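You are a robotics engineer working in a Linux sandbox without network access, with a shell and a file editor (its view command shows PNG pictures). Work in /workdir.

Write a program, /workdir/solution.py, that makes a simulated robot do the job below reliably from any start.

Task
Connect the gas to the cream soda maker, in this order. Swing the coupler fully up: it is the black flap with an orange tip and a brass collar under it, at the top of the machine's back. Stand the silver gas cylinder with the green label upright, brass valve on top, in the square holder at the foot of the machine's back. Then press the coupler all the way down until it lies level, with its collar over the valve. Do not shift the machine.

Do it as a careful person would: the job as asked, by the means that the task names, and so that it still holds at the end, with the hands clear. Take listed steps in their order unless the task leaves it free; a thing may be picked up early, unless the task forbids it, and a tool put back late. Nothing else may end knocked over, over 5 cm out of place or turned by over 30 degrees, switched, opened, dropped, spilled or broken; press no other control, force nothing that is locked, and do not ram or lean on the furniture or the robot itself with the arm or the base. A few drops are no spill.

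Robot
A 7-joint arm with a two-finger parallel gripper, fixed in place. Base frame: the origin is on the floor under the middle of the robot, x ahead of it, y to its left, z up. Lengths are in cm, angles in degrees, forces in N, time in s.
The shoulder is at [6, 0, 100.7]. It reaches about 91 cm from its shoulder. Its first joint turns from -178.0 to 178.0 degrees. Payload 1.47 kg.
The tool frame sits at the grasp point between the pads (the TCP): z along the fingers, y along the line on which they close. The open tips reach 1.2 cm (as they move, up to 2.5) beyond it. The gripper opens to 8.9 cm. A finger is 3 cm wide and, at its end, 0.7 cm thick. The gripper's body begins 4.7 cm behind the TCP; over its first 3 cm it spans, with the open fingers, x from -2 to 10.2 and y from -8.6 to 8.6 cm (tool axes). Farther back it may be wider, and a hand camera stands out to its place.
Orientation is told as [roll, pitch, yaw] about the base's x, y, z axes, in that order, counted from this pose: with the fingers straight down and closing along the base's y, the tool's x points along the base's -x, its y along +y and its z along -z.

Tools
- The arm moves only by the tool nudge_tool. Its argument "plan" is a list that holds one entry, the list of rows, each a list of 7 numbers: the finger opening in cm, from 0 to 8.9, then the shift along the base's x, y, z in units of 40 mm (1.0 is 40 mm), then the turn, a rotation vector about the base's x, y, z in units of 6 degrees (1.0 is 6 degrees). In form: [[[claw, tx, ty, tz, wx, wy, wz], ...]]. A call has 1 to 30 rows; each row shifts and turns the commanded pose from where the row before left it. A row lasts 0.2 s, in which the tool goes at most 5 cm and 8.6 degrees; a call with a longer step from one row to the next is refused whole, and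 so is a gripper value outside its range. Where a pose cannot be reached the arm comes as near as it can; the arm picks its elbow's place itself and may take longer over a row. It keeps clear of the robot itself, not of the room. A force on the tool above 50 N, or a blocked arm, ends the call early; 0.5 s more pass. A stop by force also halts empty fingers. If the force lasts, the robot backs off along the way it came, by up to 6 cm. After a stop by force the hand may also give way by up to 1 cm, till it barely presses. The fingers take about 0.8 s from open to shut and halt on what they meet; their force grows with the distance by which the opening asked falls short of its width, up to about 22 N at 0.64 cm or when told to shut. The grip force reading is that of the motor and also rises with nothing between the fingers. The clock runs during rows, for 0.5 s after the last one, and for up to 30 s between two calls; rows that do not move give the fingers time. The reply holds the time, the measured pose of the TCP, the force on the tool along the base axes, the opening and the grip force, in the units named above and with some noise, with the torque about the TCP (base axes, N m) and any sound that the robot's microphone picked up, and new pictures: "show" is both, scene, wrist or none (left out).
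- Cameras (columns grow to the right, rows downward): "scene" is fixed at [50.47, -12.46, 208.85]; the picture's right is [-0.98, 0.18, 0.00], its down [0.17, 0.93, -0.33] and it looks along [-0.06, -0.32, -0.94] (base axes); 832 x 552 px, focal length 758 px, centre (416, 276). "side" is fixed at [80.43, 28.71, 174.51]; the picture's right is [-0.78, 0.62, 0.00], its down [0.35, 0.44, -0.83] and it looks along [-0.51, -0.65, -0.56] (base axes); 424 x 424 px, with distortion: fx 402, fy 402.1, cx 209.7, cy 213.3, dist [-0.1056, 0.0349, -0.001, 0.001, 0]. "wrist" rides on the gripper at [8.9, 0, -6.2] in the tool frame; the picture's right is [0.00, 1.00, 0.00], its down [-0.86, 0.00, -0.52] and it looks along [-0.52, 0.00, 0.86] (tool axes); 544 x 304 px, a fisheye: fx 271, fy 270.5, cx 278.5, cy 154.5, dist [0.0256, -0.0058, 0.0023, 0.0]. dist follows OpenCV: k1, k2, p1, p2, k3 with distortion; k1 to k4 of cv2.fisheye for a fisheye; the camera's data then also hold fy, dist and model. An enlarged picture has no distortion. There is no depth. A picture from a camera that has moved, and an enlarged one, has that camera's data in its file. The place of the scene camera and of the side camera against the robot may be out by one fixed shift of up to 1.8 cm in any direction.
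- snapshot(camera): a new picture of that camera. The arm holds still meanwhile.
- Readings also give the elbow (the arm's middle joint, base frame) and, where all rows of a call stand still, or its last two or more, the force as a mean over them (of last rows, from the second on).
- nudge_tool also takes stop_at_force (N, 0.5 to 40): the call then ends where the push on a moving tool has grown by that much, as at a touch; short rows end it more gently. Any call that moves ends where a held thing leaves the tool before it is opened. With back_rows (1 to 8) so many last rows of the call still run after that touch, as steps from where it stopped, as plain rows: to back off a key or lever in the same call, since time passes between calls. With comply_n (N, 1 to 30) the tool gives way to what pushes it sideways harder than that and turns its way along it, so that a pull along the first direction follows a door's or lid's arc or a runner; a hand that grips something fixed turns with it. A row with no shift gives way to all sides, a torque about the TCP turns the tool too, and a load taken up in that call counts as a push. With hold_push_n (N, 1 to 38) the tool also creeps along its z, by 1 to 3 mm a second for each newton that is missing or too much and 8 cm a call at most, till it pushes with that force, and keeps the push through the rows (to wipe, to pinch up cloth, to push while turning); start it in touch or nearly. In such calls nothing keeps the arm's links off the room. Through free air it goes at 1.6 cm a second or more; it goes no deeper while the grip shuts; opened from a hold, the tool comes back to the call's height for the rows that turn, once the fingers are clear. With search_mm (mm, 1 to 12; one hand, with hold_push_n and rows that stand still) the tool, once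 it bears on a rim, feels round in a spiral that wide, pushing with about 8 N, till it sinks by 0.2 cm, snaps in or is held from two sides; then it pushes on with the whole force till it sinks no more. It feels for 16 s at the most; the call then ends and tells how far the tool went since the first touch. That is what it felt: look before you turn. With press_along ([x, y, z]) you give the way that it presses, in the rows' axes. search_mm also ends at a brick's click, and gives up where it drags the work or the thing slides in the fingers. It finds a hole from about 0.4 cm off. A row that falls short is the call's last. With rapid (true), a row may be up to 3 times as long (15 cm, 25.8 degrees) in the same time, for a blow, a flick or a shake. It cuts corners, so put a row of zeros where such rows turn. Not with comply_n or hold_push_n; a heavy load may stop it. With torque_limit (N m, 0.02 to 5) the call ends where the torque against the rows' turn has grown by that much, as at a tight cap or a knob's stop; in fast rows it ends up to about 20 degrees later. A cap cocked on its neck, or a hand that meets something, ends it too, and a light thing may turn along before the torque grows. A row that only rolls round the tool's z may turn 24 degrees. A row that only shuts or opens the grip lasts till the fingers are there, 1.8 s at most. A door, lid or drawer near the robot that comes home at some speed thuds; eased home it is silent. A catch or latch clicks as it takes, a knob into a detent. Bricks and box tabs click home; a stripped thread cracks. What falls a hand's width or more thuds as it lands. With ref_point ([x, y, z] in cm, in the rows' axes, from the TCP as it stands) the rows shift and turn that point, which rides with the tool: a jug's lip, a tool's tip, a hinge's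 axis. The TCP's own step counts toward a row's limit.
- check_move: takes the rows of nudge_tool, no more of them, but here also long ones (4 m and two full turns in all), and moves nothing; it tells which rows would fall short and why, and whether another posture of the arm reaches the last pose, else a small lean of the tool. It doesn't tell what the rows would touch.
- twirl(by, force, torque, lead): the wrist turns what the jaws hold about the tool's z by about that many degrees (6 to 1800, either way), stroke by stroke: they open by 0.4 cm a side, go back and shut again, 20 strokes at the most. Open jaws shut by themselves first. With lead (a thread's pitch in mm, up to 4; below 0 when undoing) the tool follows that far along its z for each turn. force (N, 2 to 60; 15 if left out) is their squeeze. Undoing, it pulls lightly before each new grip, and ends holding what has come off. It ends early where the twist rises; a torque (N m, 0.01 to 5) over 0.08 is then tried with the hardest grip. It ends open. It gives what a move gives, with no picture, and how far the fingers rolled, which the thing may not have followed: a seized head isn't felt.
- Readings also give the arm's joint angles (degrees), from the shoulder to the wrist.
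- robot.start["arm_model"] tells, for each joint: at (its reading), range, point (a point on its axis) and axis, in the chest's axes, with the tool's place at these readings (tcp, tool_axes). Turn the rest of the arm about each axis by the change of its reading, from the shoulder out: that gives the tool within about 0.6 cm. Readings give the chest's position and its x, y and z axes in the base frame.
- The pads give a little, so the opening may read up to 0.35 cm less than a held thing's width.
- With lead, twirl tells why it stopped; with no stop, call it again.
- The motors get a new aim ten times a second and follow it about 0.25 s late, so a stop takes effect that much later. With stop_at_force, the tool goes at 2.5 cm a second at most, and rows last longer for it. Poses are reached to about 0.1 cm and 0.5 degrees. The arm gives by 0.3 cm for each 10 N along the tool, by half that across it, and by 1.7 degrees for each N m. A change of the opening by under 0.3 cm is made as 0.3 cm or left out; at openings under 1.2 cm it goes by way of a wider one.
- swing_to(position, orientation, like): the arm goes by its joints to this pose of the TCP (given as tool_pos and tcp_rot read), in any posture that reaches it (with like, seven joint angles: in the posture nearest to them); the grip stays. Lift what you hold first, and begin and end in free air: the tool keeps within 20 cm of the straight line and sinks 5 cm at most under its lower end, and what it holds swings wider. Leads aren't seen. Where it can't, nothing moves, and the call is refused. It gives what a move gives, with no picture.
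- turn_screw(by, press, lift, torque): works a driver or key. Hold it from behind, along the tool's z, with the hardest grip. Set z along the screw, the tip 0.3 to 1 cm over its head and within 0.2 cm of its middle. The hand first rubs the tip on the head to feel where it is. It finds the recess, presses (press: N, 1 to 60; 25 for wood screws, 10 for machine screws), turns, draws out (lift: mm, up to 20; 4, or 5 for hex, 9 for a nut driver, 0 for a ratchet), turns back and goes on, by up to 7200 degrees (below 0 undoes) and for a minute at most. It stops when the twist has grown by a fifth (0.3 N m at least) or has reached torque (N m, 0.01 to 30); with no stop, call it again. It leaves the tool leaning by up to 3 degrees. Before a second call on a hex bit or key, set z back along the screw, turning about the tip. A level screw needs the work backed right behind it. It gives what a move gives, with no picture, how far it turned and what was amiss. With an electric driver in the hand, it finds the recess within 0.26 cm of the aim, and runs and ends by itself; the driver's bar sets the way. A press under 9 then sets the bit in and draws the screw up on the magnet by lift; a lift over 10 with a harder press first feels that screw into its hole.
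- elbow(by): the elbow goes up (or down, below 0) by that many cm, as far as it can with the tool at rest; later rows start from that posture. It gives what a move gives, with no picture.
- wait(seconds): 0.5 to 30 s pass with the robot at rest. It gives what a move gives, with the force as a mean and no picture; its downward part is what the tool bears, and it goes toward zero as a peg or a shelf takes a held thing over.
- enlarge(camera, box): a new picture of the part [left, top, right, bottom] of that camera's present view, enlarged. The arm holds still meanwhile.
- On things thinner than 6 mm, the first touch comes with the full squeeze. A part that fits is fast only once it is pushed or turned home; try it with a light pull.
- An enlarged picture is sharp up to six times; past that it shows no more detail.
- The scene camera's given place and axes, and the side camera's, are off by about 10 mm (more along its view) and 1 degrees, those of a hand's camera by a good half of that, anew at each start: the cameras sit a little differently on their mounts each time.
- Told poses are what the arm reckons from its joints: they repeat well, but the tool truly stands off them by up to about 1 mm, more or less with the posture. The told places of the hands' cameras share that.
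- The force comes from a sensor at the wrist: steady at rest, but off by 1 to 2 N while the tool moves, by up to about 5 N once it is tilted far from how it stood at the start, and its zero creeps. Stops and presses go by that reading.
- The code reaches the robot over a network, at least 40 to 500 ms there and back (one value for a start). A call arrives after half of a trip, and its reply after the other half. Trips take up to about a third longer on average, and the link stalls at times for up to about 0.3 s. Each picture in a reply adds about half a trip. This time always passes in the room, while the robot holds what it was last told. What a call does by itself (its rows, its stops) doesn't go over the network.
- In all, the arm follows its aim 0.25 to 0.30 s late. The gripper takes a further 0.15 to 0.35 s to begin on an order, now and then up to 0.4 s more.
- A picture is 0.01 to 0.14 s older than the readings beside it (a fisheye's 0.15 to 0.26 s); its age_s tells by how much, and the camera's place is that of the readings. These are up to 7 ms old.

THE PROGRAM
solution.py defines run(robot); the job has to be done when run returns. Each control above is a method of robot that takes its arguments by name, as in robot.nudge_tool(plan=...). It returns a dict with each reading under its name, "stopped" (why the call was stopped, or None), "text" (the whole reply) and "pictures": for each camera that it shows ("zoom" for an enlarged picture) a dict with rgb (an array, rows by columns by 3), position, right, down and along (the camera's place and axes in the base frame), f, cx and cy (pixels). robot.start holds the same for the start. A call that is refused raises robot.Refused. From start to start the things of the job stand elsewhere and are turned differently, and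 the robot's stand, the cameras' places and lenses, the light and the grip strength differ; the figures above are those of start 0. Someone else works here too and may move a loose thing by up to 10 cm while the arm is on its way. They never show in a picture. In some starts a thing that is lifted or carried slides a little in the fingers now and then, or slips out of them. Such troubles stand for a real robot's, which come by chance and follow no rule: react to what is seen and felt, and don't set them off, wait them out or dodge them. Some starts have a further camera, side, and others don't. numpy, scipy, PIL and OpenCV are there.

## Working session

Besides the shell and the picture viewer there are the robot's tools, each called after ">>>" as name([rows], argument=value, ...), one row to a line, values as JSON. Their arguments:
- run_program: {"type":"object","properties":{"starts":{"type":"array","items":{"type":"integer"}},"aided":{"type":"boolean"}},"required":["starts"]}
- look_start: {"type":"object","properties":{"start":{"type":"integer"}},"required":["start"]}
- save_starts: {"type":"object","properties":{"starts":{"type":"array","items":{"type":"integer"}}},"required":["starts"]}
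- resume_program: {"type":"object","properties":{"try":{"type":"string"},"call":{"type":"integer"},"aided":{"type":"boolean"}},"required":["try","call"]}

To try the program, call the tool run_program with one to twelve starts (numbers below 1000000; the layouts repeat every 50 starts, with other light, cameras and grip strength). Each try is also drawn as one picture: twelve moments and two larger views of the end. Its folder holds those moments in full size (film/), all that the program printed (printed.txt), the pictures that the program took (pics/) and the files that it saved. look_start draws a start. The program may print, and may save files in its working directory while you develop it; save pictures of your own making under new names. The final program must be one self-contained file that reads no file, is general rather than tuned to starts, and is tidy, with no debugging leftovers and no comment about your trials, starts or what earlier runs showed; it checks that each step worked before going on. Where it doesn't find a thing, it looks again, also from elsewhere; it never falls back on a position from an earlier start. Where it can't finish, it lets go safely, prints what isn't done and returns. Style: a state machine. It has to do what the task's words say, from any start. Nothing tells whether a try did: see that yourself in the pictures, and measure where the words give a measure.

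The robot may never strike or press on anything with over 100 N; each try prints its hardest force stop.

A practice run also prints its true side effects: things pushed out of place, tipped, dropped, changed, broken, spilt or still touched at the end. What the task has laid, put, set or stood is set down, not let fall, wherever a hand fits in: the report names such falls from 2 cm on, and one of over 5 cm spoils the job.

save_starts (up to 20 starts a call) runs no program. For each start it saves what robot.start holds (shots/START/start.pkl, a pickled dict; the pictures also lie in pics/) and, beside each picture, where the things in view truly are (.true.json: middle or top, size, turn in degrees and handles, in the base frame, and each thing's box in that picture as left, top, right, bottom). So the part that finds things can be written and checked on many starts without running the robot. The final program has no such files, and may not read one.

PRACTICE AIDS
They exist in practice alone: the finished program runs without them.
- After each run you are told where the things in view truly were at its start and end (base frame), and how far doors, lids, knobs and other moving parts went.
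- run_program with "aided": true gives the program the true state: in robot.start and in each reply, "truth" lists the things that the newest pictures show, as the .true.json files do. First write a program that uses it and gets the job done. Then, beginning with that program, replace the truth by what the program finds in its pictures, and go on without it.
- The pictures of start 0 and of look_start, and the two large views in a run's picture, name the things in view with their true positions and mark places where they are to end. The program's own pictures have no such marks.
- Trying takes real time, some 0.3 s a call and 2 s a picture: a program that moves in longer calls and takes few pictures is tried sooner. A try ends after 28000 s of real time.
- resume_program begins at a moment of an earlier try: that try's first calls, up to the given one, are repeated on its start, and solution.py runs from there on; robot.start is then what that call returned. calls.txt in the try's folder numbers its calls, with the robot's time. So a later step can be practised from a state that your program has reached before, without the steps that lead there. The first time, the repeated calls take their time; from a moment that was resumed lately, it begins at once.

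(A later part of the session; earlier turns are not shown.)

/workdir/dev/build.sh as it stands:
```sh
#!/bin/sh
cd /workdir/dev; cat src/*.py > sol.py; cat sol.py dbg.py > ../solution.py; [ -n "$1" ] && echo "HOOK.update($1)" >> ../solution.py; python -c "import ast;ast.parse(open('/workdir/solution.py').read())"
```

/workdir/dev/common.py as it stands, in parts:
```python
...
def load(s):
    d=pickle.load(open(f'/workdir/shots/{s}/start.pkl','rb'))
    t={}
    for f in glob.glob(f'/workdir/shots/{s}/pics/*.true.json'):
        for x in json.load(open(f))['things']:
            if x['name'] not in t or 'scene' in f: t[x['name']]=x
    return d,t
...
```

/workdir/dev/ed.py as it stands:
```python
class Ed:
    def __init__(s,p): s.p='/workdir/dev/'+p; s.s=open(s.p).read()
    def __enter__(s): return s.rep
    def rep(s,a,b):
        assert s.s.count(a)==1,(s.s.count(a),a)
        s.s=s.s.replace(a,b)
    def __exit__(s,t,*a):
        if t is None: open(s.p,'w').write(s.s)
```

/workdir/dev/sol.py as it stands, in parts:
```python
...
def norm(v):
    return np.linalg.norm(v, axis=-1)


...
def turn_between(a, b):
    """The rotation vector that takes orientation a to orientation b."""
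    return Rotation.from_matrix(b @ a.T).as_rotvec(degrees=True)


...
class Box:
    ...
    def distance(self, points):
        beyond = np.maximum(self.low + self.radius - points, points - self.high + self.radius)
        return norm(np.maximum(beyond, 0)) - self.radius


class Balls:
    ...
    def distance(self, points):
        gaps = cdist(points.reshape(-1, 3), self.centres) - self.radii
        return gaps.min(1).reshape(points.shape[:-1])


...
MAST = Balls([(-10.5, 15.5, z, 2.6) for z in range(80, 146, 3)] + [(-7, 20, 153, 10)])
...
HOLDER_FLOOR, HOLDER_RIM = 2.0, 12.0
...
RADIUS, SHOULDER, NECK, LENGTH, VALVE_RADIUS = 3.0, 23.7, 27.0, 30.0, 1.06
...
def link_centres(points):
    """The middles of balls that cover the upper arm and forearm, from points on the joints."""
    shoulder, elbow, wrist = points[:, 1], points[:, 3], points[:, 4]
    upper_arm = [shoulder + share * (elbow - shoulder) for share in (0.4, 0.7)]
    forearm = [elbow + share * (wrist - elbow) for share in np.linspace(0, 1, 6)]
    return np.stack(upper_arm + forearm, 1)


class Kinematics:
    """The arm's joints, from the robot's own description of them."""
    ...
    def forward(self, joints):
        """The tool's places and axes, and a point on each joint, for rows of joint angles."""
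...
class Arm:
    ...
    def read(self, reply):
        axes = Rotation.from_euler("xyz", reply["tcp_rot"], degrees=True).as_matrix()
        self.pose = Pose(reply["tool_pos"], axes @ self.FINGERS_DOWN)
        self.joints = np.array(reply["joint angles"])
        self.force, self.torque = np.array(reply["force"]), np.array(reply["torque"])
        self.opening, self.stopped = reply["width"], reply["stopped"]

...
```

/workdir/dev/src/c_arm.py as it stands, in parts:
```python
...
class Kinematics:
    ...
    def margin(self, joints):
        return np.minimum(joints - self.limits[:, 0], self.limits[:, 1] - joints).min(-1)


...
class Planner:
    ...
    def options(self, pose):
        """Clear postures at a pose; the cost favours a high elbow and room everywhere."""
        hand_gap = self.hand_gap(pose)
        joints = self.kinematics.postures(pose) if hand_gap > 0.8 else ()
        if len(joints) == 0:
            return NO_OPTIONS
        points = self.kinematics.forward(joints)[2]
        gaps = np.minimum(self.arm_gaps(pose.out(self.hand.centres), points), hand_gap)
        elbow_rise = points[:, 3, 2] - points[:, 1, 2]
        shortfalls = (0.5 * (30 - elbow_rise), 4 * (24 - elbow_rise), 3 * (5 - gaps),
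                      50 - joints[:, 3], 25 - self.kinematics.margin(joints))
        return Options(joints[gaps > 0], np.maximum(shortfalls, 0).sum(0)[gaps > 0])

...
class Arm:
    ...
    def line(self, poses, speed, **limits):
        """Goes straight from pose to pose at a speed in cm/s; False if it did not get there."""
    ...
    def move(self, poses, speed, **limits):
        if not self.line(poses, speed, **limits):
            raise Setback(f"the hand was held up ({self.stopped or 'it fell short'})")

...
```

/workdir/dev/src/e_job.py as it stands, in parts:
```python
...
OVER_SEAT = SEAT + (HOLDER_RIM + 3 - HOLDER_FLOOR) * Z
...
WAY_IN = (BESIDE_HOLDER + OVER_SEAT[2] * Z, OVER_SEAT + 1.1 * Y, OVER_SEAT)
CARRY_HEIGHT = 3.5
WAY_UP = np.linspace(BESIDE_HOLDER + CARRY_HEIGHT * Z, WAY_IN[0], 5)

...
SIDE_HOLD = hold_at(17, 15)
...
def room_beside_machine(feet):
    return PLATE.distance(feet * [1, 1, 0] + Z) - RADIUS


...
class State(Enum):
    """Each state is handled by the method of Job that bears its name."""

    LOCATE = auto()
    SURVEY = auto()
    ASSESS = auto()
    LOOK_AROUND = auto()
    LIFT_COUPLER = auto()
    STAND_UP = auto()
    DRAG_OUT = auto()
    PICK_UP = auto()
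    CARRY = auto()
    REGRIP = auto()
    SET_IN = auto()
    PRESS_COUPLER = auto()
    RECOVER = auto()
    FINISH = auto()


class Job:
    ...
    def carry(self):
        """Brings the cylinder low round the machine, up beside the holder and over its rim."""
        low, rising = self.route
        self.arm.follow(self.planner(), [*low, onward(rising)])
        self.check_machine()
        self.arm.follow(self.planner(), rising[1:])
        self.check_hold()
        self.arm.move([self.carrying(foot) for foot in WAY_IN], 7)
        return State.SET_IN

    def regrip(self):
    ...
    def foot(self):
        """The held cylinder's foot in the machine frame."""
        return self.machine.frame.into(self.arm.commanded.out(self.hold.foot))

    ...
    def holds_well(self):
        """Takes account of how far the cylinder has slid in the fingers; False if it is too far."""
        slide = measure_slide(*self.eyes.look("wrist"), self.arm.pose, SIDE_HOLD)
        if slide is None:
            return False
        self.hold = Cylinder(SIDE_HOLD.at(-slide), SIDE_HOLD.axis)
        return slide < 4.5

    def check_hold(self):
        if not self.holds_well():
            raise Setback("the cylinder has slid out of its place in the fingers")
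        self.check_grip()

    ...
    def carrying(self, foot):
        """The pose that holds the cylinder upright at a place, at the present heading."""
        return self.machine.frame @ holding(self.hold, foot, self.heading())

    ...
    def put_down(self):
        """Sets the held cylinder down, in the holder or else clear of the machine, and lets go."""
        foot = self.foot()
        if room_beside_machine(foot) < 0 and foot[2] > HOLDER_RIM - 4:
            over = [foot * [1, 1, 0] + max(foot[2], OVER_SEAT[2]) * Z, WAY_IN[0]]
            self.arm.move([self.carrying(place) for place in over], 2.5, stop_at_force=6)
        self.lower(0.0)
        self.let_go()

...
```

```bash
cd /workdir/dev; cat > j1.py <<'E'
import re,glob,pickle,numpy as np,sys
from sol import *
np.set_printoptions(precision=1,suppress=True,linewidth=200)
def smin(K,q):
    P,R,_=K.forward(q+np.vstack([np.zeros(7),np.eye(7)*.01]))
    J=np.array([np.r_[P[i]-P[0],np.radians(turn_between(R[0],R[i]))*25] for i in range(1,8)]).T/np.radians(.01)
    return np.linalg.svd(J)[1][-1]
out=[]
for d in sorted(glob.glob('/workdir/runs/01[78]*')+glob.glob('/workdir/runs/02[1-9]*')):
    try: T=open(d+'/full.txt').read(); st=pickle.load(open(d+'/log.pkl','rb'))['start']
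    except Exception as e: continue
    K=Kinematics(st); prev=np.array(st['joint angles']); state=''
    for l in T.split('\n'):
        if l.startswith('=='): state=l[3:]
        m=re.search(r'\] \[([-\d ]+)\] gap',l)
        if not m: continue
        q=np.array(m.group(1).split(),float)
        if 'nudge' in l: out.append((smin(K,q),d[-11:],state,q,abs(q-prev).max(),re.search(r'rows (\d+)',l).group(1)))
        prev=q
out.sort(key=lambda x:x[0]); print(len(out),np.percentile([o[0] for o in out],[1,5,25,50]))
for o in out[:25]: print('%.1f'%o[0],*o[1:])
print()
for o in sorted(out,key=lambda x:-x[4])[:14]: print('%.1f'%o[0],*o[1:])
E
python j1.py
```

```text
861 [0.9 2.8 6.5 7.9]
0.1 /018_start6 recover [  44.   34.   51.   21. -118.  138.  126.] 76.0 11
0.2 /017_start1 recover [-131.  -52.   99.   21.  -27.  124.   61.] 1.0 10
0.2 /017_start1 recover [-131.  -52.   99.   21.  -27.  124.   61.] 0.0 10
0.2 /017_start1 finish [-131.  -52.   99.   21.  -27.  124.   61.] 0.0 9
0.4 022_start21 press_coupler [  45.   -8.    6.  103. -105.  -12.  104.] 25.0 19
0.4 /017_start1 recover [-131.  -52.   99.   20.  -26.  124.   60.] 43.0 10
0.7 022_start21 press_coupler [  20.   -8.   28.   99. -109.  -16.  111.] 21.0 13
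0.8 /018_start5 set_in [ 85.  58. -45.  27. -40. 103.  81.] 42.0 11
0.8 /018_start5 press_coupler [ 85.  58. -45.  27. -40. 103.  81.] 0.0 1
1.0 022_start14 finish [-32.  11.  88.  40. -60. 105.  58.] 30.0 7
1.4 /018_start0 press_coupler [ 31.  -6. -69. 107. -58. -11.  50.] 16.0 8
1.5 /018_start0 press_coupler [ 39.  -6. -78. 104. -70. -11.  62.] 42.0 3
1.6 /018_start0 press_coupler [ -2.  -3. -36. 116. -30. -21.  26.] 33.0 23
1.8 018_start16 press_coupler [ 74.  13.   9.  97. -41. -18.  36.] 34.0 23
2.0 022_start17 finish [ 15.  31.  94.  40. -25.  84. -18.] 8.0 4
2.1 022_start18 finish [ 56. -23. -67.  43. -53.  95.  37.] 18.0 7
2.1 018_start16 press_coupler [ 44.  17.  46.  90. -59.  -5.  46.] 37.0 2
2.1 018_start16 press_coupler [ 46.  16.  43.  92. -50.  -7.  39.] 17.0 8
2.2 /017_start1 pick_up [-67. -12.  14. 132.   1. -15.   2.] 16.0 10
2.2 /017_start3 press_coupler [ 40. -24. -24. 120.  72.  -2. -81.] 13.0 8
2.3 022_start21 press_coupler [105. -11. -42. 118. -13. -12.   5.] 12.0 8
2.3 022_start21 press_coupler [107. -11. -44. 118. -14. -12.   5.] 8.0 2
2.3 /017_start3 press_coupler [ 38. -24. -23. 120.  70.  -2. -79.] 36.0 3
2.4 022_start21 press_coupler [107. -10. -45. 122. -14. -20.   6.] 8.0 23
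2.4 /017_start1 lift_coupler [-41.  -8.   2. 106. -22.   0.  22.] 4.0 5

3.1 /017_start1 lift_coupler [-54. -11.  18. 106. -41.   4.  45.] 82.0 30
0.1 /018_start6 recover [  44.   34.   51.   21. -118.  138.  126.] 76.0 11
4.2 018_start16 press_coupler [-28.  24. 122. 109. -66.   4.  46.] 76.0 10
6.6 021_start12 lift_coupler [ 74. -24. -71. 102. -41.   4.  18.] 68.0 30
3.5 022_start21 press_coupler [126. -22. -60. 111. -97.   9.  79.] 61.0 3
5.6 022_start21 lift_coupler [126. -19. -63. 106. -21.   2.   4.] 59.0 30
2.9 022_start21 press_coupler [ 102.  -12.  -40.  104. -147.    2.  140.] 57.0 23
3.1 /018_start6 lift_coupler [ 50. -11. -47. 107.   2.  -1. -10.] 57.0 30
6.1 021_start15 press_coupler [-53.  29. 142. 123. -21.   0.   3.] 53.0 10
6.8 018_start20 carry [  40.   28.   79.   86. -102.   89.   91.] 52.0 15
7.1 /018_start2 carry [-150.  -39.  104.   82.  -37.   71.   87.] 52.0 13
7.2 022_start24 carry [ 31.  33. -78.  88. -44.  67.  89.] 52.0 13
6.4 021_start11 lift_coupler [104. -26. -58. 109. -32.   3.  10.] 51.0 30
3.7 /018_start5 carry [ 87.  48. -47.  46. -42.  92.  84.] 50.0 13
```

```bash
cd /workdir/dev; python - <<'E'
from ed import Ed
with Ed('src/c_arm.py') as rep:
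    rep('''        shortfalls = (0.5 * (30 - elbow_rise), 4 * (24 - elbow_rise), 3 * (5 - gaps),
                      50 - joints[:, 3], 25 - self.kinematics.margin(joints))
''','''        from_wrist_lock = np.hypot(0.4 * (np.abs(joints[:, 4]) - 90), joints[:, 5] + 10)
        shortfalls = (0.5 * (30 - elbow_rise), 4 * (24 - elbow_rise), 3 * (5 - gaps),
                      50 - joints[:, 3], 25 - self.kinematics.margin(joints), 22 - from_wrist_lock)
''')
with Ed('src/e_job.py') as rep:
    rep('''    CARRY = auto()
''','''    CARRY = auto()
    CROSS_RIM = auto()
''')
    rep('''        """Brings the cylinder low round the machine, up beside the holder and over its rim."""
''','''        """Brings the cylinder low round the machine, and up beside the holder."""
''')
    rep('''        self.check_hold()
        self.arm.move([self.carrying(foot) for foot in WAY_IN], 7)
        return State.SET_IN
''','''        return State.CROSS_RIM

    def cross_rim(self):
        """Takes the cylinder in over the holder's rim, and starts afresh if anything is felt."""
        self.check_hold()
        across = max(self.foot()[0], NEAR_RIM)
        self.arm.move([self.carrying([across, *WAY_IN[0][1:]])], 6)
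        if self.arm.line([self.carrying(foot) for foot in WAY_IN[1:]], 2.5, stop_at_force=5):
            return State.SET_IN
        return State.CROSS_RIM
''')
    rep('''CARRY_HEIGHT = 3.5
''','''NEAR_RIM, CARRY_HEIGHT = -9.5, 3.5
''')
    rep('''        if room_beside_machine(foot) < 0 and foot[2] > HOLDER_RIM - 4:
            over = [foot * [1, 1, 0] + max(foot[2], OVER_SEAT[2]) * Z, WAY_IN[0]]
            self.arm.move([self.carrying(place) for place in over], 2.5, stop_at_force=6)
''','''        sunk = foot[2] < HOLDER_RIM - 1 or self.arm.opening < 2 * RADIUS - 0.5
        if room_beside_machine(foot) < 0 and not (sunk and norm(foot[:2]) < 2.5):
            self.arm.move([self.carrying([*foot[:2], max(foot[2], OVER_SEAT[2])])], 4)
            self.arm.move([self.carrying(WAY_IN[0])], 2.5, stop_at_force=6)
''')
    rep('''            self.holds_well()
            self.put_down()
''','''            if np.allclose(self.hold.axis, SIDE_HOLD.axis):
                self.holds_well()
            self.put_down()
''')
E
sed -i 's/job.holding/job.holding/' dbg.py; sh build.sh; OMP_NUM_THREADS=1 timeout 500 python fake.py 1 6 2>&1 | tail -12
```

```text
  File "/workdir/dev/sol.py", line 1265, in run
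    state = getattr(self, state.name.lower())()
  File "/workdir/dev/sol.py", line 1405, in cross_rim
    self.check_hold()
    ~~~~~~~~~~~~~~~^^
  File "/workdir/dev/sol.py", line 1519, in check_hold
    if not self.holds_well():
           ~~~~~~~~~~~~~~~^^
  File "/workdir/dev/sol.py", line 1515, in holds_well
    self.hold = Cylinder(SIDE_HOLD.at(-slide), SIDE_HOLD.axis)
                                      ^^^^^^
TypeError: bad operand type for unary -: 'tuple'
```

```bash
cd /workdir/dev; grep -n 'measure_slide' fake.py; sed -i 's/measure_slide *= *lambda \(.*\): *(0[.0]*, *0[.0]*)/measure_slide=lambda \1:0.0/' fake.py; grep -n 'measure_slide' fake.py;  OMP_NUM_THREADS=1 timeout 500 python fake.py 1 6 2>&1 | tail -12
```

```text
49:    sol.measure_slide=lambda *a:(0,0); Eyes.take=lambda s,c:None; Eyes.look=lambda s,*c:[None]; Eyes.calibrate=lambda s,p,g,o:g
49:    sol.measure_slide=lambda *a:0.0; Eyes.take=lambda s,c:None; Eyes.look=lambda s,*c:[None]; Eyes.calibrate=lambda s,p,g,o:g
OK   (65, -60, 35, -19, -15, None) calls 42 swung 655 9s  []
OK   (65, -57, 16, -1, -24, None) calls 46 swung 702 8s  []
OK   (-25, -66, 19, -28, -25, None) calls 41 swung 516 10s  []
OK   (65, -53, 14, -15, 0, None) calls 41 swung 571 5s  []
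OK   (110, -63, 10, -32, -13, None) calls 45 swung 770 5s  []
OK   (110, -67, 28, -26, -5, None) calls 44 swung 813 5s  []
```

>>> run_program(starts=[59,60,61,62,64,65,67,68,71,72,73,75], aided=true)

```text
start 59: the program ran to its end; ended at 167 s after 88 calls; force stops 0; side effects: none; picture: runs/023_start59/film.png
truly, at the start (base frame, cm): gas cylinder coupler middle [53.0, -44.6, 124.2], turned to -3.0 degrees (shut -3.0, open 110.0); spare gas cylinder middle [19.7, -60.8, 105.0], turned 139.0 degrees; gas cylinder bay top [53.3, -43.9, 92.0], turned -25.0 degrees; notebook middle [60.1, -5.7, 90.6], turned 139.0 degrees
truly, at the end (base frame, cm): gas cylinder coupler middle [52.2, -47.7, 124.4], turned to -0.6 degrees (shut -3.0, open 110.0); spare gas cylinder middle [52.4, -47.0, 107.0], turned 168.0 degrees; gas cylinder bay top [52.5, -47.0, 92.0], turned -23.0 degrees; soda maker gas button middle [47.6, -58.5, 125.4], slid to -0.0 (shut 0.0, open 0.4); soda maker clamp middle [47.3, -59.1, 117.6], slid to 0.06 (shut 0.0, open 3.8); soda maker middle [49.8, -53.4, 107.5], turned -23.0 degrees
truly, parts that move: gas cylinder coupler turns from -3 (shut) to 110 (open) degrees: -3 at the start, -3 to 110 on the way, -0.6 at the end; soda maker gas button slides from 0 (shut) to 4 (open) mm: -0 at the start, -0 to -0 on the way, -0 at the end; soda maker clamp slides from 0 (shut) to 38 (open) mm: 0.2 at the start, 0.2 to 0.6 on the way, 0.6 at the end
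Setback in PRESS_COUPLER: the machine does not show where it was
Done: the gas is connected; the machine is 3.2 cm from where it was.
locate survey assess lift_coupler assess pick_up carry cross_rim set_in assess press_coupler recover assess press_coupler assess finish

start 60: the program ran to its end; ended at 132 s after 80 calls; force stops 0; side effects: none; picture: runs/023_start60/film.png
truly, at the start (base frame, cm): gas cylinder coupler middle [60.1, -30.5, 124.2], turned to -3.0 degrees (shut -3.0, open 110.0); spare gas cylinder middle [33.9, -53.0, 105.0], turned -30.0 degrees; gas cylinder bay top [60.4, -29.8, 92.0], turned -25.0 degrees; soda maker middle [57.5, -36.0, 107.5], turned -25.0 degrees; soda maker gas button middle [55.2, -41.0, 125.4], slid to -0.0 (shut 0.0, open 0.4)
truly, at the end (base frame, cm): gas cylinder coupler middle [60.1, -30.4, 124.4], turned to -0.6 degrees (shut -3.0, open 110.0); spare gas cylinder middle [60.5, -29.5, 107.0], turned -22.0 degrees; soda maker gas button middle [55.2, -41.0, 125.4], slid to -0.0 (shut 0.0, open 0.4); soda maker clamp middle [54.9, -41.6, 117.6], slid to 0.05 (shut 0.0, open 3.8); soda maker middle [57.5, -36.0, 107.5], turned -25.0 degrees
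truly, parts that move: gas cylinder coupler turns from -3 (shut) to 110 (open) degrees: -3 at the start, -3 to 110 on the way, -0.6 at the end; soda maker gas button slides from 0 (shut) to 4 (open) mm: -0 at the start, -0 to -0 on the way, -0 at the end; soda maker clamp slides from 0 (shut) to 38 (open) mm: 0.2 at the start, 0.2 to 0.5 on the way, 0.5 at the end
Done: the gas is connected; the machine is 0.0 cm from where it was.
locate survey assess lift_coupler assess pick_up carry cross_rim set_in assess press_coupler assess finish

start 61: the program ran to its end; ended at 155 s after 81 calls; force stops 0; side effects: none; picture: runs/023_start61/film.png
truly, at the start (base frame, cm): gas cylinder coupler middle [51.7, 38.9, 124.2], turned to -3.0 degrees (shut -3.0, open 110.0); spare gas cylinder middle [58.8, 4.2, 105.0], turned -29.0 degrees; gas cylinder bay top [51.0, 39.2, 92.0], turned 65.0 degrees; soda maker gas button middle [62.2, 33.9, 125.4], slid to -0.0 (shut 0.0, open 0.4)
truly, at the end (base frame, cm): gas cylinder coupler middle [51.6, 38.9, 124.4], turned to -0.6 degrees (shut -3.0, open 110.0); spare gas cylinder middle [50.7, 39.3, 107.0], turned -21.0 degrees; gas cylinder bay top [51.0, 39.2, 92.0], turned 65.0 degrees; soda maker gas button middle [62.2, 33.9, 125.4], slid to -0.0 (shut 0.0, open 0.4); soda maker clamp middle [62.8, 33.7, 117.6], slid to 0.05 (shut 0.0, open 3.8); soda maker middle [57.2, 36.3, 107.5], turned 65.0 degrees
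truly, parts that move: gas cylinder coupler turns from -3 (shut) to 110 (open) degrees: -3 at the start, -3 to 110 on the way, -0.6 at the end; soda maker gas button slides from 0 (shut) to 4 (open) mm: -0 at the start, -0 to -0 on the way, -0 at the end; soda maker clamp slides from 0 (shut) to 38 (open) mm: 0.2 at the start, 0.2 to 0.5 on the way, 0.5 at the end
Done: the gas is connected; the machine is 0.0 cm from where it was.
locate survey assess lift_coupler assess pick_up carry cross_rim set_in assess press_coupler assess finish

start 62: the program ran to its end; ended at 133 s after 81 calls; force stops 0; side effects: none; picture: runs/023_start62/film.png
truly, at the start (base frame, cm): gas cylinder coupler middle [69.0, -4.1, 124.2], turned to -3.0 degrees (shut -3.0, open 110.0); spare gas cylinder middle [52.7, -39.5, 105.0], turned -115.0 degrees; gas cylinder bay top [68.8, -3.3, 92.0], turned 20.0 degrees; soda maker gas button middle [73.0, -15.0, 125.4], slid to -0.0 (shut 0.0, open 0.4); soda maker middle [71.1, -9.8, 107.5], turned 20.0 degrees; soda maker clamp middle [73.2, -15.6, 117.7], slid to 0.02 (shut 0.0, open 3.8)
truly, at the end (base frame, cm): gas cylinder coupler middle [69.0, -4.0, 124.4], turned to -0.7 degrees (shut -3.0, open 110.0); spare gas cylinder middle [69.1, -3.6, 107.0], turned -115.0 degrees; soda maker gas button middle [73.0, -15.0, 125.4], slid to -0.0 (shut 0.0, open 0.4); soda maker clamp middle [73.2, -15.6, 117.6], slid to 0.05 (shut 0.0, open 3.8); soda maker middle [71.1, -9.8, 107.5], turned 20.0 degrees
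truly, parts that move: gas cylinder coupler turns from -3 (shut) to 110 (open) degrees: -3 at the start, -3 to 110 on the way, -0.7 at the end; soda maker gas button slides from 0 (shut) to 4 (open) mm: -0 at the start, -0 to -0 on the way, -0 at the end; soda maker clamp slides from 0 (shut) to 38 (open) mm: 0.2 at the start, 0.2 to 0.5 on the way, 0.5 at the end
Done: the gas is connected; the machine is 0.0 cm from where it was.
locate survey assess lift_coupler assess pick_up carry cross_rim set_in assess press_coupler assess finish

start 64: the program ran to its end; ended at 143 s after 80 calls; force stops 0; side effects: none; picture: runs/023_start64/film.png
truly, at the start (base frame, cm): gas cylinder coupler middle [69.0, 15.9, 124.2], turned to -3.0 degrees (shut -3.0, open 110.0); spare gas cylinder middle [47.0, -20.7, 105.0], turned 116.0 degrees; gas cylinder bay top [68.8, 16.7, 92.0], turned 20.0 degrees; soda maker gas button middle [73.0, 5.0, 125.4], slid to -0.0 (shut 0.0, open 0.4); soda maker clamp middle [73.2, 4.4, 117.7], slid to 0.02 (shut 0.0, open 3.8); soda maker middle [71.1, 10.2, 107.5], turned 20.0 degrees
truly, at the end (base frame, cm): gas cylinder coupler middle [69.0, 16.0, 124.4], turned to -0.6 degrees (shut -3.0, open 110.0); spare gas cylinder middle [68.9, 16.8, 107.0], turned 154.0 degrees; soda maker gas button middle [73.0, 5.0, 125.4], slid to -0.0 (shut 0.0, open 0.4); soda maker clamp middle [73.2, 4.4, 117.6], slid to 0.05 (shut 0.0, open 3.8); soda maker middle [71.1, 10.2, 107.5], turned 20.0 degrees
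truly, parts that move: gas cylinder coupler turns from -3 (shut) to 110 (open) degrees: -3 at the start, -3 to 110 on the way, -0.6 at the end; soda maker gas button slides from 0 (shut) to 4 (open) mm: -0 at the start, -0 to -0 on the way, -0 at the end; soda maker clamp slides from 0 (shut) to 38 (open) mm: 0.2 at the start, 0.2 to 0.5 on the way, 0.5 at the end
Done: the gas is connected; the machine is 0.0 cm from where it was.
locate survey assess lift_coupler assess pick_up carry cross_rim set_in assess press_coupler assess finish

start 65: the program ran to its end; ended at 164 s after 106 calls; force stops 0; side effects: none; picture: runs/023_start65/film.png
truly, at the start (base frame, cm): gas cylinder coupler middle [14.1, 69.0, 124.2], turned to -3.0 degrees (shut -3.0, open 110.0); spare gas cylinder middle [40.4, 65.7, 105.0], turned 75.0 degrees
truly, at the end (base frame, cm): gas cylinder coupler middle [14.0, 69.0, 124.4], turned to -0.6 degrees (shut -3.0, open 110.0); spare gas cylinder middle [13.3, 68.9, 107.0], turned 65.0 degrees; soda maker gas button middle [25.0, 73.0, 125.4], slid to -0.0 (shut 0.0, open 0.4); soda maker clamp middle [25.6, 73.2, 117.6], slid to 0.05 (shut 0.0, open 3.8); soda maker middle [19.8, 71.1, 107.5], turned 110.0 degrees
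truly, parts that move: gas cylinder coupler turns from -3 (shut) to 110 (open) degrees: -3 at the start, -3 to 110 on the way, -0.6 at the end; soda maker gas button slides from 0 (shut) to 4 (open) mm: -0 at the start, -0 to -0 on the way, -0 at the end; soda maker clamp slides from 0 (shut) to 38 (open) mm: 0.2 at the start, 0.2 to 0.5 on the way, 0.5 at the end
Setback in CROSS_RIM: the cylinder has slid out of its place in the fingers
Done: the gas is connected; the machine is 0.0 cm from where it was.
locate survey assess lift_coupler assess pick_up carry cross_rim recover assess pick_up carry cross_rim set_in assess press_coupler assess finish

start 67: the program ran to its end; ended at 153 s after 100 calls; force stops 0; side effects: none; picture: runs/023_start67/film.png
truly, at the start (base frame, cm): gas cylinder coupler middle [14.1, 69.0, 124.2], turned to -3.0 degrees (shut -3.0, open 110.0); spare gas cylinder middle [43.9, 65.1, 105.0], turned -174.0 degrees; gas cylinder bay top [13.3, 68.8, 92.0], turned 110.0 degrees
truly, at the end (base frame, cm): gas cylinder coupler middle [14.0, 69.0, 124.4], turned to -0.6 degrees (shut -3.0, open 110.0); spare gas cylinder middle [13.1, 68.6, 107.0], turned -170.0 degrees; gas cylinder bay top [13.3, 68.8, 92.0], turned 110.0 degrees; soda maker gas button middle [25.0, 73.0, 125.4], slid to -0.0 (shut 0.0, open 0.4); soda maker clamp middle [25.6, 73.2, 117.6], slid to 0.05 (shut 0.0, open 3.8); soda maker middle [19.8, 71.1, 107.5], turned 110.0 degrees
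truly, parts that move: gas cylinder coupler turns from -3 (shut) to 110 (open) degrees: -3 at the start, -3 to 110 on the way, -0.6 at the end; soda maker gas button slides from 0 (shut) to 4 (open) mm: -0 at the start, -0 to -0 on the way, -0 at the end; soda maker clamp slides from 0 (shut) to 38 (open) mm: 0.2 at the start, 0.2 to 0.5 on the way, 0.5 at the end
Setback in PICK_UP: the cylinder did not come up with the hand
Done: the gas is connected; the machine is 0.0 cm from where it was.
locate survey assess lift_coupler assess pick_up recover assess pick_up carry cross_rim set_in assess press_coupler assess finish

start 68: the program ran to its end; ended at 134 s after 78 calls; force stops 0; side effects: none; picture: runs/023_start68/film.png
truly, at the start (base frame, cm): gas cylinder coupler middle [45.9, -51.7, 124.2], turned to -3.0 degrees (shut -3.0, open 110.0); spare gas cylinder middle [19.0, -64.6, 105.0], turned 52.0 degrees; gas cylinder bay top [46.3, -51.0, 92.0], turned -25.0 degrees; notebook middle [53.0, -12.7, 90.6], turned 139.0 degrees
truly, at the end (base frame, cm): gas cylinder coupler middle [45.9, -51.6, 124.4], turned to -0.6 degrees (shut -3.0, open 110.0); spare gas cylinder middle [46.3, -50.7, 107.0], turned 64.0 degrees; soda maker gas button middle [41.0, -62.2, 125.4], slid to -0.0 (shut 0.0, open 0.4); soda maker clamp middle [40.7, -62.8, 117.6], slid to 0.05 (shut 0.0, open 3.8); soda maker middle [43.3, -57.2, 107.5], turned -25.0 degrees
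truly, parts that move: gas cylinder coupler turns from -3 (shut) to 110 (open) degrees: -3 at the start, -3 to 110 on the way, -0.6 at the end; soda maker gas button slides from 0 (shut) to 4 (open) mm: -0 at the start, -0 to -0 on the way, -0 at the end; soda maker clamp slides from 0 (shut) to 38 (open) mm: 0.2 at the start, 0.2 to 0.5 on the way, 0.5 at the end
Done: the gas is connected; the machine is 0.0 cm from where it was.
locate survey assess lift_coupler assess pick_up carry cross_rim set_in assess press_coupler assess finish

start 71: the program ran to its end; ended at 123 s after 81 calls; force stops 0; side effects: none; picture: runs/023_start71/film.png
truly, at the start (base frame, cm): gas cylinder coupler middle [37.5, 53.0, 124.2], turned to -3.0 degrees (shut -3.0, open 110.0); spare gas cylinder middle [45.5, 13.8, 105.0], turned -155.0 degrees; gas cylinder bay top [36.8, 53.3, 92.0], turned 65.0 degrees; soda maker gas button middle [48.1, 48.1, 125.4], slid to -0.0 (shut 0.0, open 0.4); soda maker clamp middle [48.7, 47.8, 117.7], slid to 0.02 (shut 0.0, open 3.8)
truly, at the end (base frame, cm): gas cylinder coupler middle [37.5, 53.0, 124.4], turned to -0.6 degrees (shut -3.0, open 110.0); spare gas cylinder middle [36.4, 53.4, 107.0], turned -127.0 degrees; soda maker gas button middle [48.1, 48.1, 125.4], slid to -0.0 (shut 0.0, open 0.4); soda maker clamp middle [48.7, 47.8, 117.6], slid to 0.05 (shut 0.0, open 3.8); soda maker middle [43.1, 50.4, 107.5], turned 65.0 degrees
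truly, parts that move: gas cylinder coupler turns from -3 (shut) to 110 (open) degrees: -3 at the start, -3 to 110 on the way, -0.6 at the end; soda maker gas button slides from 0 (shut) to 4 (open) mm: -0 at the start, -0 to -0 on the way, -0 at the end; soda maker clamp slides from 0 (shut) to 38 (open) mm: 0.2 at the start, 0.2 to 0.5 on the way, 0.5 at the end
Done: the gas is connected; the machine is 0.0 cm from where it was.
locate survey assess lift_coupler assess pick_up carry cross_rim set_in assess press_coupler assess finish

start 72: the program ran to its end; ended at 127 s after 81 calls; force stops 0; side effects: none; picture: runs/023_start72/film.png
truly, at the start (base frame, cm): gas cylinder coupler middle [41.1, 42.4, 124.2], turned to -3.0 degrees (shut -3.0, open 110.0); spare gas cylinder middle [39.2, 11.8, 105.0], turned 171.0 degrees; gas cylinder bay top [40.4, 42.7, 92.0], turned 65.0 degrees; soda maker gas button middle [51.6, 37.5, 125.4], slid to -0.0 (shut 0.0, open 0.4); soda maker clamp middle [52.2, 37.2, 117.7], slid to 0.02 (shut 0.0, open 3.8); soda maker middle [46.6, 39.8, 107.5], turned 65.0 degrees
truly, at the end (base frame, cm): gas cylinder coupler middle [41.0, 42.4, 124.4], turned to -0.6 degrees (shut -3.0, open 110.0); spare gas cylinder middle [40.2, 42.8, 107.0], turned -161.0 degrees; soda maker gas button middle [51.6, 37.5, 125.4], slid to -0.0 (shut 0.0, open 0.4); soda maker clamp middle [52.2, 37.2, 117.6], slid to 0.04 (shut 0.0, open 3.8); soda maker middle [46.6, 39.8, 107.5], turned 65.0 degrees
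truly, parts that move: gas cylinder coupler turns from -3 (shut) to 110 (open) degrees: -3 at the start, -3 to 110 on the way, -0.6 at the end; soda maker gas button slides from 0 (shut) to 4 (open) mm: -0 at the start, -0 to -0 on the way, -0 at the end; soda maker clamp slides from 0 (shut) to 38 (open) mm: 0.2 at the start, 0.2 to 0.4 on the way, 0.4 at the end
Done: the gas is connected; the machine is 0.0 cm from where it was.
locate survey assess lift_coupler assess pick_up carry cross_rim set_in assess press_coupler assess finish

start 73: the program ran to its end; ended at 129 s after 81 calls; force stops 0; side effects: none; picture: runs/023_start73/film.png
truly, at the start (base frame, cm): gas cylinder coupler middle [64.0, 0.9, 124.2], turned to -3.0 degrees (shut -3.0, open 110.0); spare gas cylinder middle [54.5, -29.0, 105.0], turned -33.0 degrees; gas cylinder bay top [63.8, 1.7, 92.0], turned 20.0 degrees; soda maker gas button middle [68.0, -10.0, 125.4], slid to -0.0 (shut 0.0, open 0.4); soda maker clamp middle [68.2, -10.6, 117.7], slid to 0.02 (shut 0.0, open 3.8); soda maker middle [66.1, -4.8, 107.5], turned 20.0 degrees
truly, at the end (base frame, cm): gas cylinder coupler middle [64.0, 1.0, 124.4], turned to -0.6 degrees (shut -3.0, open 110.0); spare gas cylinder middle [63.8, 2.0, 107.0], turned -35.0 degrees; soda maker gas button middle [68.0, -10.0, 125.4], slid to -0.0 (shut 0.0, open 0.4); soda maker clamp middle [68.2, -10.6, 117.6], slid to 0.05 (shut 0.0, open 3.8); soda maker middle [66.1, -4.8, 107.5], turned 20.0 degrees
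truly, parts that move: gas cylinder coupler turns from -3 (shut) to 110 (open) degrees: -3 at the start, -3 to 110 on the way, -0.6 at the end; soda maker gas button slides from 0 (shut) to 4 (open) mm: -0 at the start, -0 to -0 on the way, -0 at the end; soda maker clamp slides from 0 (shut) to 38 (open) mm: 0.2 at the start, 0.2 to 0.5 on the way, 0.5 at the end
Done: the gas is connected; the machine is 0.0 cm from where it was.
locate survey assess lift_coupler assess pick_up carry cross_rim set_in assess press_coupler assess finish

start 75: the program ran to its end; ended at 123 s after 79 calls; force stops 0; side effects: none; picture: runs/023_start75/film.png
truly, at the start (base frame, cm): gas cylinder coupler middle [37.5, 53.0, 124.2], turned to -3.0 degrees (shut -3.0, open 110.0); spare gas cylinder middle [49.0, 24.4, 105.0], turned 9.0 degrees; gas cylinder bay top [36.8, 53.3, 92.0], turned 65.0 degrees; soda maker gas button middle [48.1, 48.1, 125.4], slid to -0.0 (shut 0.0, open 0.4); soda maker clamp middle [48.7, 47.8, 117.7], slid to 0.02 (shut 0.0, open 3.8)
truly, at the end (base frame, cm): gas cylinder coupler middle [37.5, 53.0, 124.4], turned to -0.6 degrees (shut -3.0, open 110.0); spare gas cylinder middle [36.6, 53.4, 107.0], turned 26.0 degrees; soda maker gas button middle [48.1, 48.1, 125.4], slid to -0.0 (shut 0.0, open 0.4); soda maker clamp middle [48.7, 47.8, 117.6], slid to 0.04 (shut 0.0, open 3.8); soda maker middle [43.1, 50.4, 107.5], turned 65.0 degrees
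truly, parts that move: gas cylinder coupler turns from -3 (shut) to 110 (open) degrees: -3 at the start, -3 to 110 on the way, -0.6 at the end; soda maker gas button slides from 0 (shut) to 4 (open) mm: -0 at the start, -0 to -0 on the way, -0 at the end; soda maker clamp slides from 0 (shut) to 38 (open) mm: 0.2 at the start, 0.2 to 0.4 on the way, 0.4 at the end
Done: the gas is connected; the machine is 0.0 cm from where it was.
locate survey assess lift_coupler assess pick_up carry cross_rim set_in assess press_coupler assess finish
```

```bash
cd /workdir/dev; python dig.py 023 | cut -c1-170; awk '/== set_in/{f=1} f' ../runs/023_start59/full.txt | grep -v 'evidence\|fit confirm' | cut -c1-190 | sed -n 1,40p
```

```text
023_start59 gap 5.1 off>10: [32, 92] ref 0 body 0.33 cpl 0.77 cal 0.87 [-3.0, 110.0, 109.8, 109.6, -0.4] ev 0.66 0.73 0.74 0.72 slide [(0.0, 0, 0.73), (1.8, 0, 0.47), (3.
023_start60 gap 1.0 off>10: [25] ref 0 body 0.89 cpl 0.78 cal 0.77 [-3.6, 110.2, 109.7, -0.7] ev 0.66 0.72 0.77 0.72 slide [(-0.2, 0, 0.83), (0.7, 0, 0.63), (3.4, 0, 0.54
023_start61 gap 4.1 off>10: [31] ref 0 body 0.89 cpl 0.82 cal 0.87 [-3.0, 110.1, 110.0, -0.6] ev 0.67 0.67 0.74 0.78 slide [(-0.1, 0, 0.84), (1.6, 0, 0.47), (3.6, 0, 0.36
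023_start62 gap 3.4 off>10: [27, 24, 27, 32] ref 0 body 0.87 cpl 0.73 cal 0.85 [-3.1, 109.8, 109.6, -0.9] ev 0.69 0.7 0.69 0.77 slide [(0.1, 0, 0.64), (1.8, 0, 0.48), (3.
023_start64 gap 2.0 off>10: [42, 28] ref 0 body 0.84 cpl 0.72 cal 0.83 [-3.1, 110.3, 109.8, -0.3] ev 0.7 0.74 0.72 0.73 slide [(-0.2, 0, 0.74), (1.4, 1, 0.48), (3.6, 1, 0
023_start65 gap 0.3 off>10: [41] ref 0 body 0.91 cpl 0.78 cal 0.74 [-2.9, 110.1, 110.0, 110.1, -0.6] ev 0.65 0.74 0.7 0.71 slide [(1.2, 0, 0.43), (1.6, 0, 0.31), (3.5, 0,
023_start67 gap 6.6 off>10: [44, 33] ref 0 body 0.86 cpl 0.72 cal 0.89 [-2.8, 109.8, 109.2, 109.2, -0.2] ev 0.66 0.72 0.72 0.72 slide [(-0.3, 0, 0.68), (3.7, 0, 0.83), (3
023_start68 gap 4.2 off>10: [31] ref 0 body 0.86 cpl 0.78 cal 0.86 [-3.2, 109.9, 109.8, -0.9] ev 0.66 0.67 0.68 0.75 slide [(-0.2, 0, 0.59), (2.6, 0, 0.73), (3.4, 0, 0.49
023_start71 gap 5.0 off>10: [29, 11] ref 0 body 0.88 cpl 0.80 cal 0.80 [-3.0, 110.1, 110.0, -0.8] ev 0.68 0.73 0.76 0.75 slide [(-0.1, 0, 0.74), (2.4, 0, 0.36), (4.4, 0, 
023_start72 gap 3.4 off>10: [26, 65] ref 0 body 0.90 cpl 0.67 cal 0.89 [-3.1, 110.2, 110.1, -0.8] ev 0.69 0.76 0.75 0.74 slide [(-0.2, 0, 0.72), (1.8, 0, 0.39), (3.6, 0, 
023_start73 gap 3.5 off>10: [45] ref 1 body 0.89 cpl 0.83 cal 0.69 [-3.0, 109.7, 109.7, -0.4] ev 0.67 0.72 0.73 0.73 slide [(-0.2, 0, 0.83), (2.1, 0, 0.46), (3.6, 0, 0.34
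023_start75 gap 4.5 off>10: [27, 36] ref 0 body 0.84 cpl 0.76 cal 0.78 [-2.7, 109.8, 109.7, 0.4] ev 0.67 0.72 0.73 0.76 slide [(-0.2, 0, 0.9), (2.6, 0, 0.53), (4.6, 0, 0.
== set_in
   #58 nudge t=110.4 [-0.06  0.54 19.01] [ 34  45 -81 104 -39  36  96] gap 8.7 F [-0.1 -0.3 -7. ] T [ 0.04 -0.09  0.1 ] w 5.92 rows 30 stopped in row 28: the force on the tool changed by as 
   #59 pic 26 wrist true cyl [ 0.11  0.15 16.99] tilt 0 in hand [-1.84 -0.04  0.94]
      fit measure_slide [ 0.02 -0.04  0.05  0.32] shares [0.69]
      fit measure_slide [ 1.79  0.06 -0.07 -0.17] shares [0.4]
      fit measure_slide [ 3.5   0.08 -0.09 -0.42] shares [0.37]
      fit measure_slide [ 6.79  0.22 -0.27 -0.15] shares [0.32]
      fit measure_slide [ 9.19  0.21 -0.28 -0.1 ] shares [0.37]
   #60 nudge t=113.7 [-0.14  0.49 18.91] [ 35  45 -81 104 -39  36  97] gap 8.7 F [-0.6 -0.4  0. ] T [ 0.02 -0.02  0.07] w 7.69 rows 1  
   #61 nudge t=117.0 [-2.26  6.92 30.77] [ 48  37 -89  96 -37  51  85] gap 10.0 F [-0.4 -0.5  0.2] T [ 0.05 -0.02  0.04] w 7.69 rows 11  
   -> State.ASSESS machine [ 53.34 -43.78  90.01 -24.89 109.95] cyl (array([ 53.44, -43.6 ,  92.  ]), array([0.02, 0.21, 1.99]), array([ 0., -0.,  1.])) cpu 0.3
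== assess
   #62 pic 27 scene true cyl [ 0.11  0.15 16.99] tilt 0 in hand [-11.4   -0.17  10.55]
   #63 pic 28 wrist true cyl [ 0.11  0.15 16.99] tilt 0 in hand [-11.4   -0.17  10.55]
   #64 pic 29 side true cyl [ 0.11  0.15 16.99] tilt 0 in hand [-11.4   -0.17  10.55]
      fit track_body [ 53.3  -43.76 -24.72] shares [0.82 0.82 0.9 ]
      fit track_coupler [109.76] shares [0.77 0.63 0.53]
   -> State.PRESS_COUPLER machine [ 53.34 -43.78  90.01 -24.89 109.76] cyl (array([ 53.42, -43.53,  92.01]), array([-0.03,  0.26,  2.  ]), array([0., 0., 1.])) cpu 0.5
== press_coupler
   #65 nudge t=121.4 [-2.25  6.94 30.77] [ 48  37 -89  96 -38  51  85] gap 10.0 F [-0.5 -0.4  0. ] T [ 0.02 -0.02  0.05] w 0.0 rows 1  
   #66 swing t=126.4 [-26.15 -22.33  63.27] [ -1 -26 -62  89 107  36 -87] gap 10.6 F [-0.6  0.1  0.1] T [0.02 0.06 0.02] w 0.0 off-like 92 [ 35. -65. -50.  97.  14.  -5. -42.]  
   #67 swing t=128.9 [-13.74 -12.95  44.91] [ 10 -33 -57 108  31  17 -59] gap 11.2 F [-1.1 -0.1  0.2] T [0.01 0.01 0.08] w 0.0 off-like 0   
   #68 pic 30 scene true cyl [ 0.51 -3.31 16.99] tilt 0 in hand [-25.75 -10.39  17.44]
   #69 pic 31 wrist true cyl [ 0.51 -3.31 16.99] tilt 0 in hand [-25.75 -10.39  17.44]
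   #70 pic 32 side true cyl [ 0.51 -3.31 16.99] tilt 0 in hand [-25.75 -10.39  17.44]
      fit track_body [ 53.68 -44.01 -26.06] shares [0.35 0.25 0.28]
      fit track_body [ 52.44 -46.92 -22.77] shares [0.87 0.65 0.91]
Setback in PRESS_COUPLER: the machine does not show where it was
== recover
   #71 wait t=132.5 [-13.72 -12.92  44.93] [ 10 -33 -57 108  31  17 -59] gap 11.2 F [-0.8  0.1  0.3] T [0.01 0.03 0.04] w 0.0   
   #72 nudge t=135.4 [-25.62 -12.2   49.63] [-12 -44 -42 112  24  31 -51] gap 5.1 F [-0.8 -0.3  0.4] T [0.03 0.03 0.09] w 0.0 rows 10  
   -> State.ASSESS machine [ 53.34 -43.78  90.01 -24.89 109.76] cyl (array([ 53.42, -43.53,  92.01]), array([-0.03,  0.26,  2.  ]), array([0., 0., 1.])) cpu 0.0
== assess
   #73 pic 33 scene true cyl [ 0.51 -3.31 16.99] tilt 0 in hand [-28.84 -10.27  29.83]
   #74 pic 34 wrist true cyl [ 0.51 -3.31 16.99] tilt 0 in hand [-28.84 -10.27  29.83]
   #75 pic 35 side true cyl [ 0.51 -3.31 16.99] tilt 0 in hand [-28.84 -10.27  29.83]
      fit track_body [ 53.69 -43.92 -26.61] shares [0.33 0.29 0.31]
      fit track_body [ 52.44 -46.9  -22.73] shares [0.85 0.8  0.91]
      fit track_coupler [109.63] shares [0.72 0.82 0.49]
   -> State.PRESS_COUPLER machine [ 52.44 -46.9   90.01 -22.73 109.63] cyl (array([ 52.39, -46.85,  92.01]), array([-0.07,  0.03,  2.  ]), array([0., 0., 1.])) cpu 0.9
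```

```bash
cd /workdir/dev; cat > sw7.py <<'E'
import re,glob,pickle,numpy as np,sys
from sol import *
np.set_printoptions(precision=2,suppress=True,linewidth=200)
def jac(K,q):
    P,R,_=K.forward(q+np.vstack([np.zeros(7),np.eye(7)*.01]))
    return np.array([np.r_[P[i]-P[0],np.radians(turn_between(R[0],R[i]))*25] for i in range(1,8)]).T/np.radians(.01)
rows=[];F=[]
for d in sorted(glob.glob('/workdir/runs/0[12]*')):
    try: T=open(d+'/full.txt').read(); st=pickle.load(open(d+'/log.pkl','rb'))['start']
    except Exception as e: continue
    K=Kinematics(st); prev=np.array(st['joint angles']); seen=set()
    for l in T.split('\n'):
        m=re.search(r'\] \[([-\d ]+)\] gap',l)
        if not m: continue
        q=np.array(m.group(1).split(),float)
        o=re.search(r'off-like (\d+) (\[[^\]]*\])?',l)
        if o:
            like=np.array(o.group(2)[1:-1].split(),float) if o.group(2) else q
            if tuple(like) not in seen:
                seen.add(tuple(like))
                P,R,pts=K.forward(np.linspace(prev,like,15))
                u,s,vt=np.linalg.svd(jac(K,like)); n=vt[-1]
                f=dict(smin=s[-1],bulge=cdist(P,np.linspace(P[0],P[-1],30)).min(1).max(),sag=P[[0,-1],2].min()-P[:,2].min(),step=abs(like-prev).max(),
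                   rise=pts[-1,3,2]-pts[-1,1,2],elbow_r=norm(pts[-1,3,:2]-pts[-1,1,:2]),elbow_x=pts[-1,3,0],elbow_y=pts[-1,3,1],mast=MAST.distance(link_centres(pts[-1:])).min(),mastpath=MAST.distance(link_centres(pts)).min(),
                   tool_z=P[-1,2],reach=norm(P[-1]-K.shoulder),margin=K.margin(like))
                f.update({f'n{k+1}':abs(n[k]) for k in range(7)}); f.update({f'|q{k+1}|':abs(like[k]) for k in range(7)})
                F.append(f); rows.append((int(o.group(1)),like,q,prev,d))
        prev=q
pickle.dump((F,rows),open('sw7.pkl','wb'))
off=np.array([r[0] for r in rows]); bad=off>15; good=off<=5; print(len(off),bad.sum(),good.sum())
for k in F[0]:
    x=np.array([f[k] for f in F]); auc=(x[bad][:,None]>x[good]).mean()
    print('%8s auc %.2f'%(k,auc),'bad',np.percentile(x[bad],[0,10,50,90,100]),'good',np.percentile(x[good],[0,10,50,90,100]))
print(K.points,K.axes,K.zero)
E
python sw7.py
```

```text
776 70 665
    smin auc 0.51 bad [ 4.3   5.2   8.68 10.81 12.63] good [ 0.71  4.4   8.32 10.84 13.82]
   bulge auc 0.75 bad [ 0.15  0.6   2.24  6.26 13.42] good [ 0.    0.04  0.69  3.78 13.35]
     sag auc 0.51 bad [0.   0.   0.12 1.49 2.55] good [0.   0.   0.   0.26 3.24]
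    step auc 0.78 bad [ 17.   31.9  48.   84.  127. ] good [  0.    5.   27.   64.6 127. ]
    rise auc 0.24 bad [15.44 18.58 24.08 27.4  28.63] good [13.75 23.18 26.64 29.   29.69]
 elbow_r auc 0.76 bad [ 8.16 11.63 17.5  23.25 25.45] good [ 2.09  6.71 13.29 18.67 26.4 ]
 elbow_x auc 0.34 bad [-15.03 -10.61  -0.21  15.19  27.4 ] good [-16.56  -6.21   5.75  20.68  31.44]
 elbow_y auc 0.28 bad [-24.89 -18.31 -10.46  11.11  25.27] good [-22.67 -12.24  -0.35  13.01  23.58]
    mast auc 0.55 bad [ 7.83 12.65 18.9  26.42 28.6 ] good [ 7.36 12.49 19.12 24.09 28.8 ]
mastpath auc 0.53 bad [ 7.83 12.15 17.81 23.13 26.32] good [ 5.72 11.53 17.95 23.11 27.05]
  tool_z auc 0.67 bad [122.45 124.03 130.99 135.75 154.98] good [101.42 110.46 124.82 135.15 157.52]
   reach auc 0.48 bad [42.58 48.96 53.92 62.22 76.04] good [27.37 46.54 54.15 68.52 79.85]
  margin auc 0.40 bad [ 5.  25.9 51.5 66.1 73. ] good [ 2. 30. 54. 76. 91.]
      n1 auc 0.36 bad [0.   0.08 0.31 0.62 0.75] good [0.   0.09 0.49 0.74 0.81]
      n2 auc 0.46 bad [0.   0.02 0.26 0.47 0.52] good [0.   0.03 0.25 0.56 0.66]
      n3 auc 0.33 bad [0.01 0.04 0.14 0.39 0.59] good [0.   0.04 0.27 0.61 0.81]
      n4 auc 0.43 bad [0.   0.01 0.03 0.08 0.09] good [0.   0.01 0.04 0.07 0.17]
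      n5 auc 0.77 bad [0.32 0.51 0.65 0.76 0.78] good [0.   0.19 0.47 0.74 0.8 ]
      n6 auc 0.26 bad [0.   0.01 0.06 0.31 0.54] good [0.   0.03 0.25 0.51 0.58]
      n7 auc 0.78 bad [0.11 0.32 0.43 0.66 0.67] good [0.   0.07 0.27 0.62 0.75]
    |q1| auc 0.56 bad [  0.    8.6  53.5 106.  170. ] good [  0.   6.  38.  98. 167.]
    |q2| auc 0.80 bad [26.  32.9 42.5 59.2 65. ] good [ 0.  14.4 31.  45.  70. ]
    |q3| auc 0.41 bad [  0.    6.9  43.5  92.7 147. ] good [  0.  11.  54. 121. 162.]
    |q4| auc 0.52 bad [ 61.   82.4 113.5 153.1 159. ] good [ 40.  80. 111. 140. 158.]
    |q5| auc 0.19 bad [  0.    2.9  14.   44.6 105. ] good [  0.  12.  47. 102. 123.]
    |q6| auc 0.40 bad [  5.   13.   57.5  89.  124. ] good [  1.   15.4  63.  106.6 162. ]
    |q7| auc 0.44 bad [  3.   12.8  79.  121.2 163. ] good [  0.  19.  88. 131. 173.]
[[  5.98   0.02 100.71]
 [  5.98   0.02 100.71]
 [ -3.34 -13.27 125.1 ]
 [  0.41 -10.84 127.86]
 [ 24.91   4.69 147.64]
 [ 24.91   4.69 147.64]
 [ 31.1    9.07 137.93]] [[ 0.    0.    1.  ]
 [-0.82  0.57  0.  ]
 [-0.32 -0.45  0.83]
 [-0.62  0.76  0.18]
 [ 0.76  0.54  0.37]
 [-0.58  0.82 -0.  ]
 [-0.   -0.   -1.  ]] [  54.97  -33.65  -18.53  100.09  -10.94  111.89 -144.74]
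```

```bash
cd /workdir/dev; cat > sw8.py <<'E'
import pickle,numpy as np,cv2
F,rows=pickle.load(open('sw7.pkl','rb'))
off=np.array([r[0] for r in rows]); like=np.array([r[1] for r in rows]); got=np.array([r[2] for r in rows]); prev=np.array([r[3] for r in rows])
g=lambda k:np.array([f[k] for f in F])
def plot(x,y,xl,yl):
    im=np.full((400,400,3),255,np.uint8)
    sx=lambda v:(20+360*(v-x.min())/np.ptp(x)).astype(int); sy=lambda v:(370-350*(v-y.min())/np.ptp(y)).astype(int)
    for i in np.argsort(off): cv2.circle(im,(int(sx(x)[i]),int(sy(y)[i])),3 if off[i]>5 else 2,(0,0,255) if off[i]>15 else (0,170,255) if off[i]>5 else (160,160,160),-1)
    cv2.putText(im,f'x {xl} {x.min():.0f}..{x.max():.0f}  y {yl} {y.min():.0f}..{y.max():.0f}',(5,392),0,.45,(0,0,0)); cv2.rectangle(im,(0,0),(399,399),(0,0,0)); return im
P=[plot(g('|q5|'),g('|q2|'),'q5','q2'),plot(g('step'),g('|q2|'),'step','q2'),plot(like[:,4]-prev[:,4],like[:,4],'dq5','q5'),plot(g('n6')*100,g('step'),'n6','step'),plot(g('elbow_x'),g('elbow_y'),'ex','ey'),plot(prev[:,4],like[:,4],'prev q5','q5')]
cv2.imwrite('a.png',np.vstack([np.hstack(P[:3]),np.hstack(P[3:])]))
E
python sw8.py
```

```text
(no output)
```

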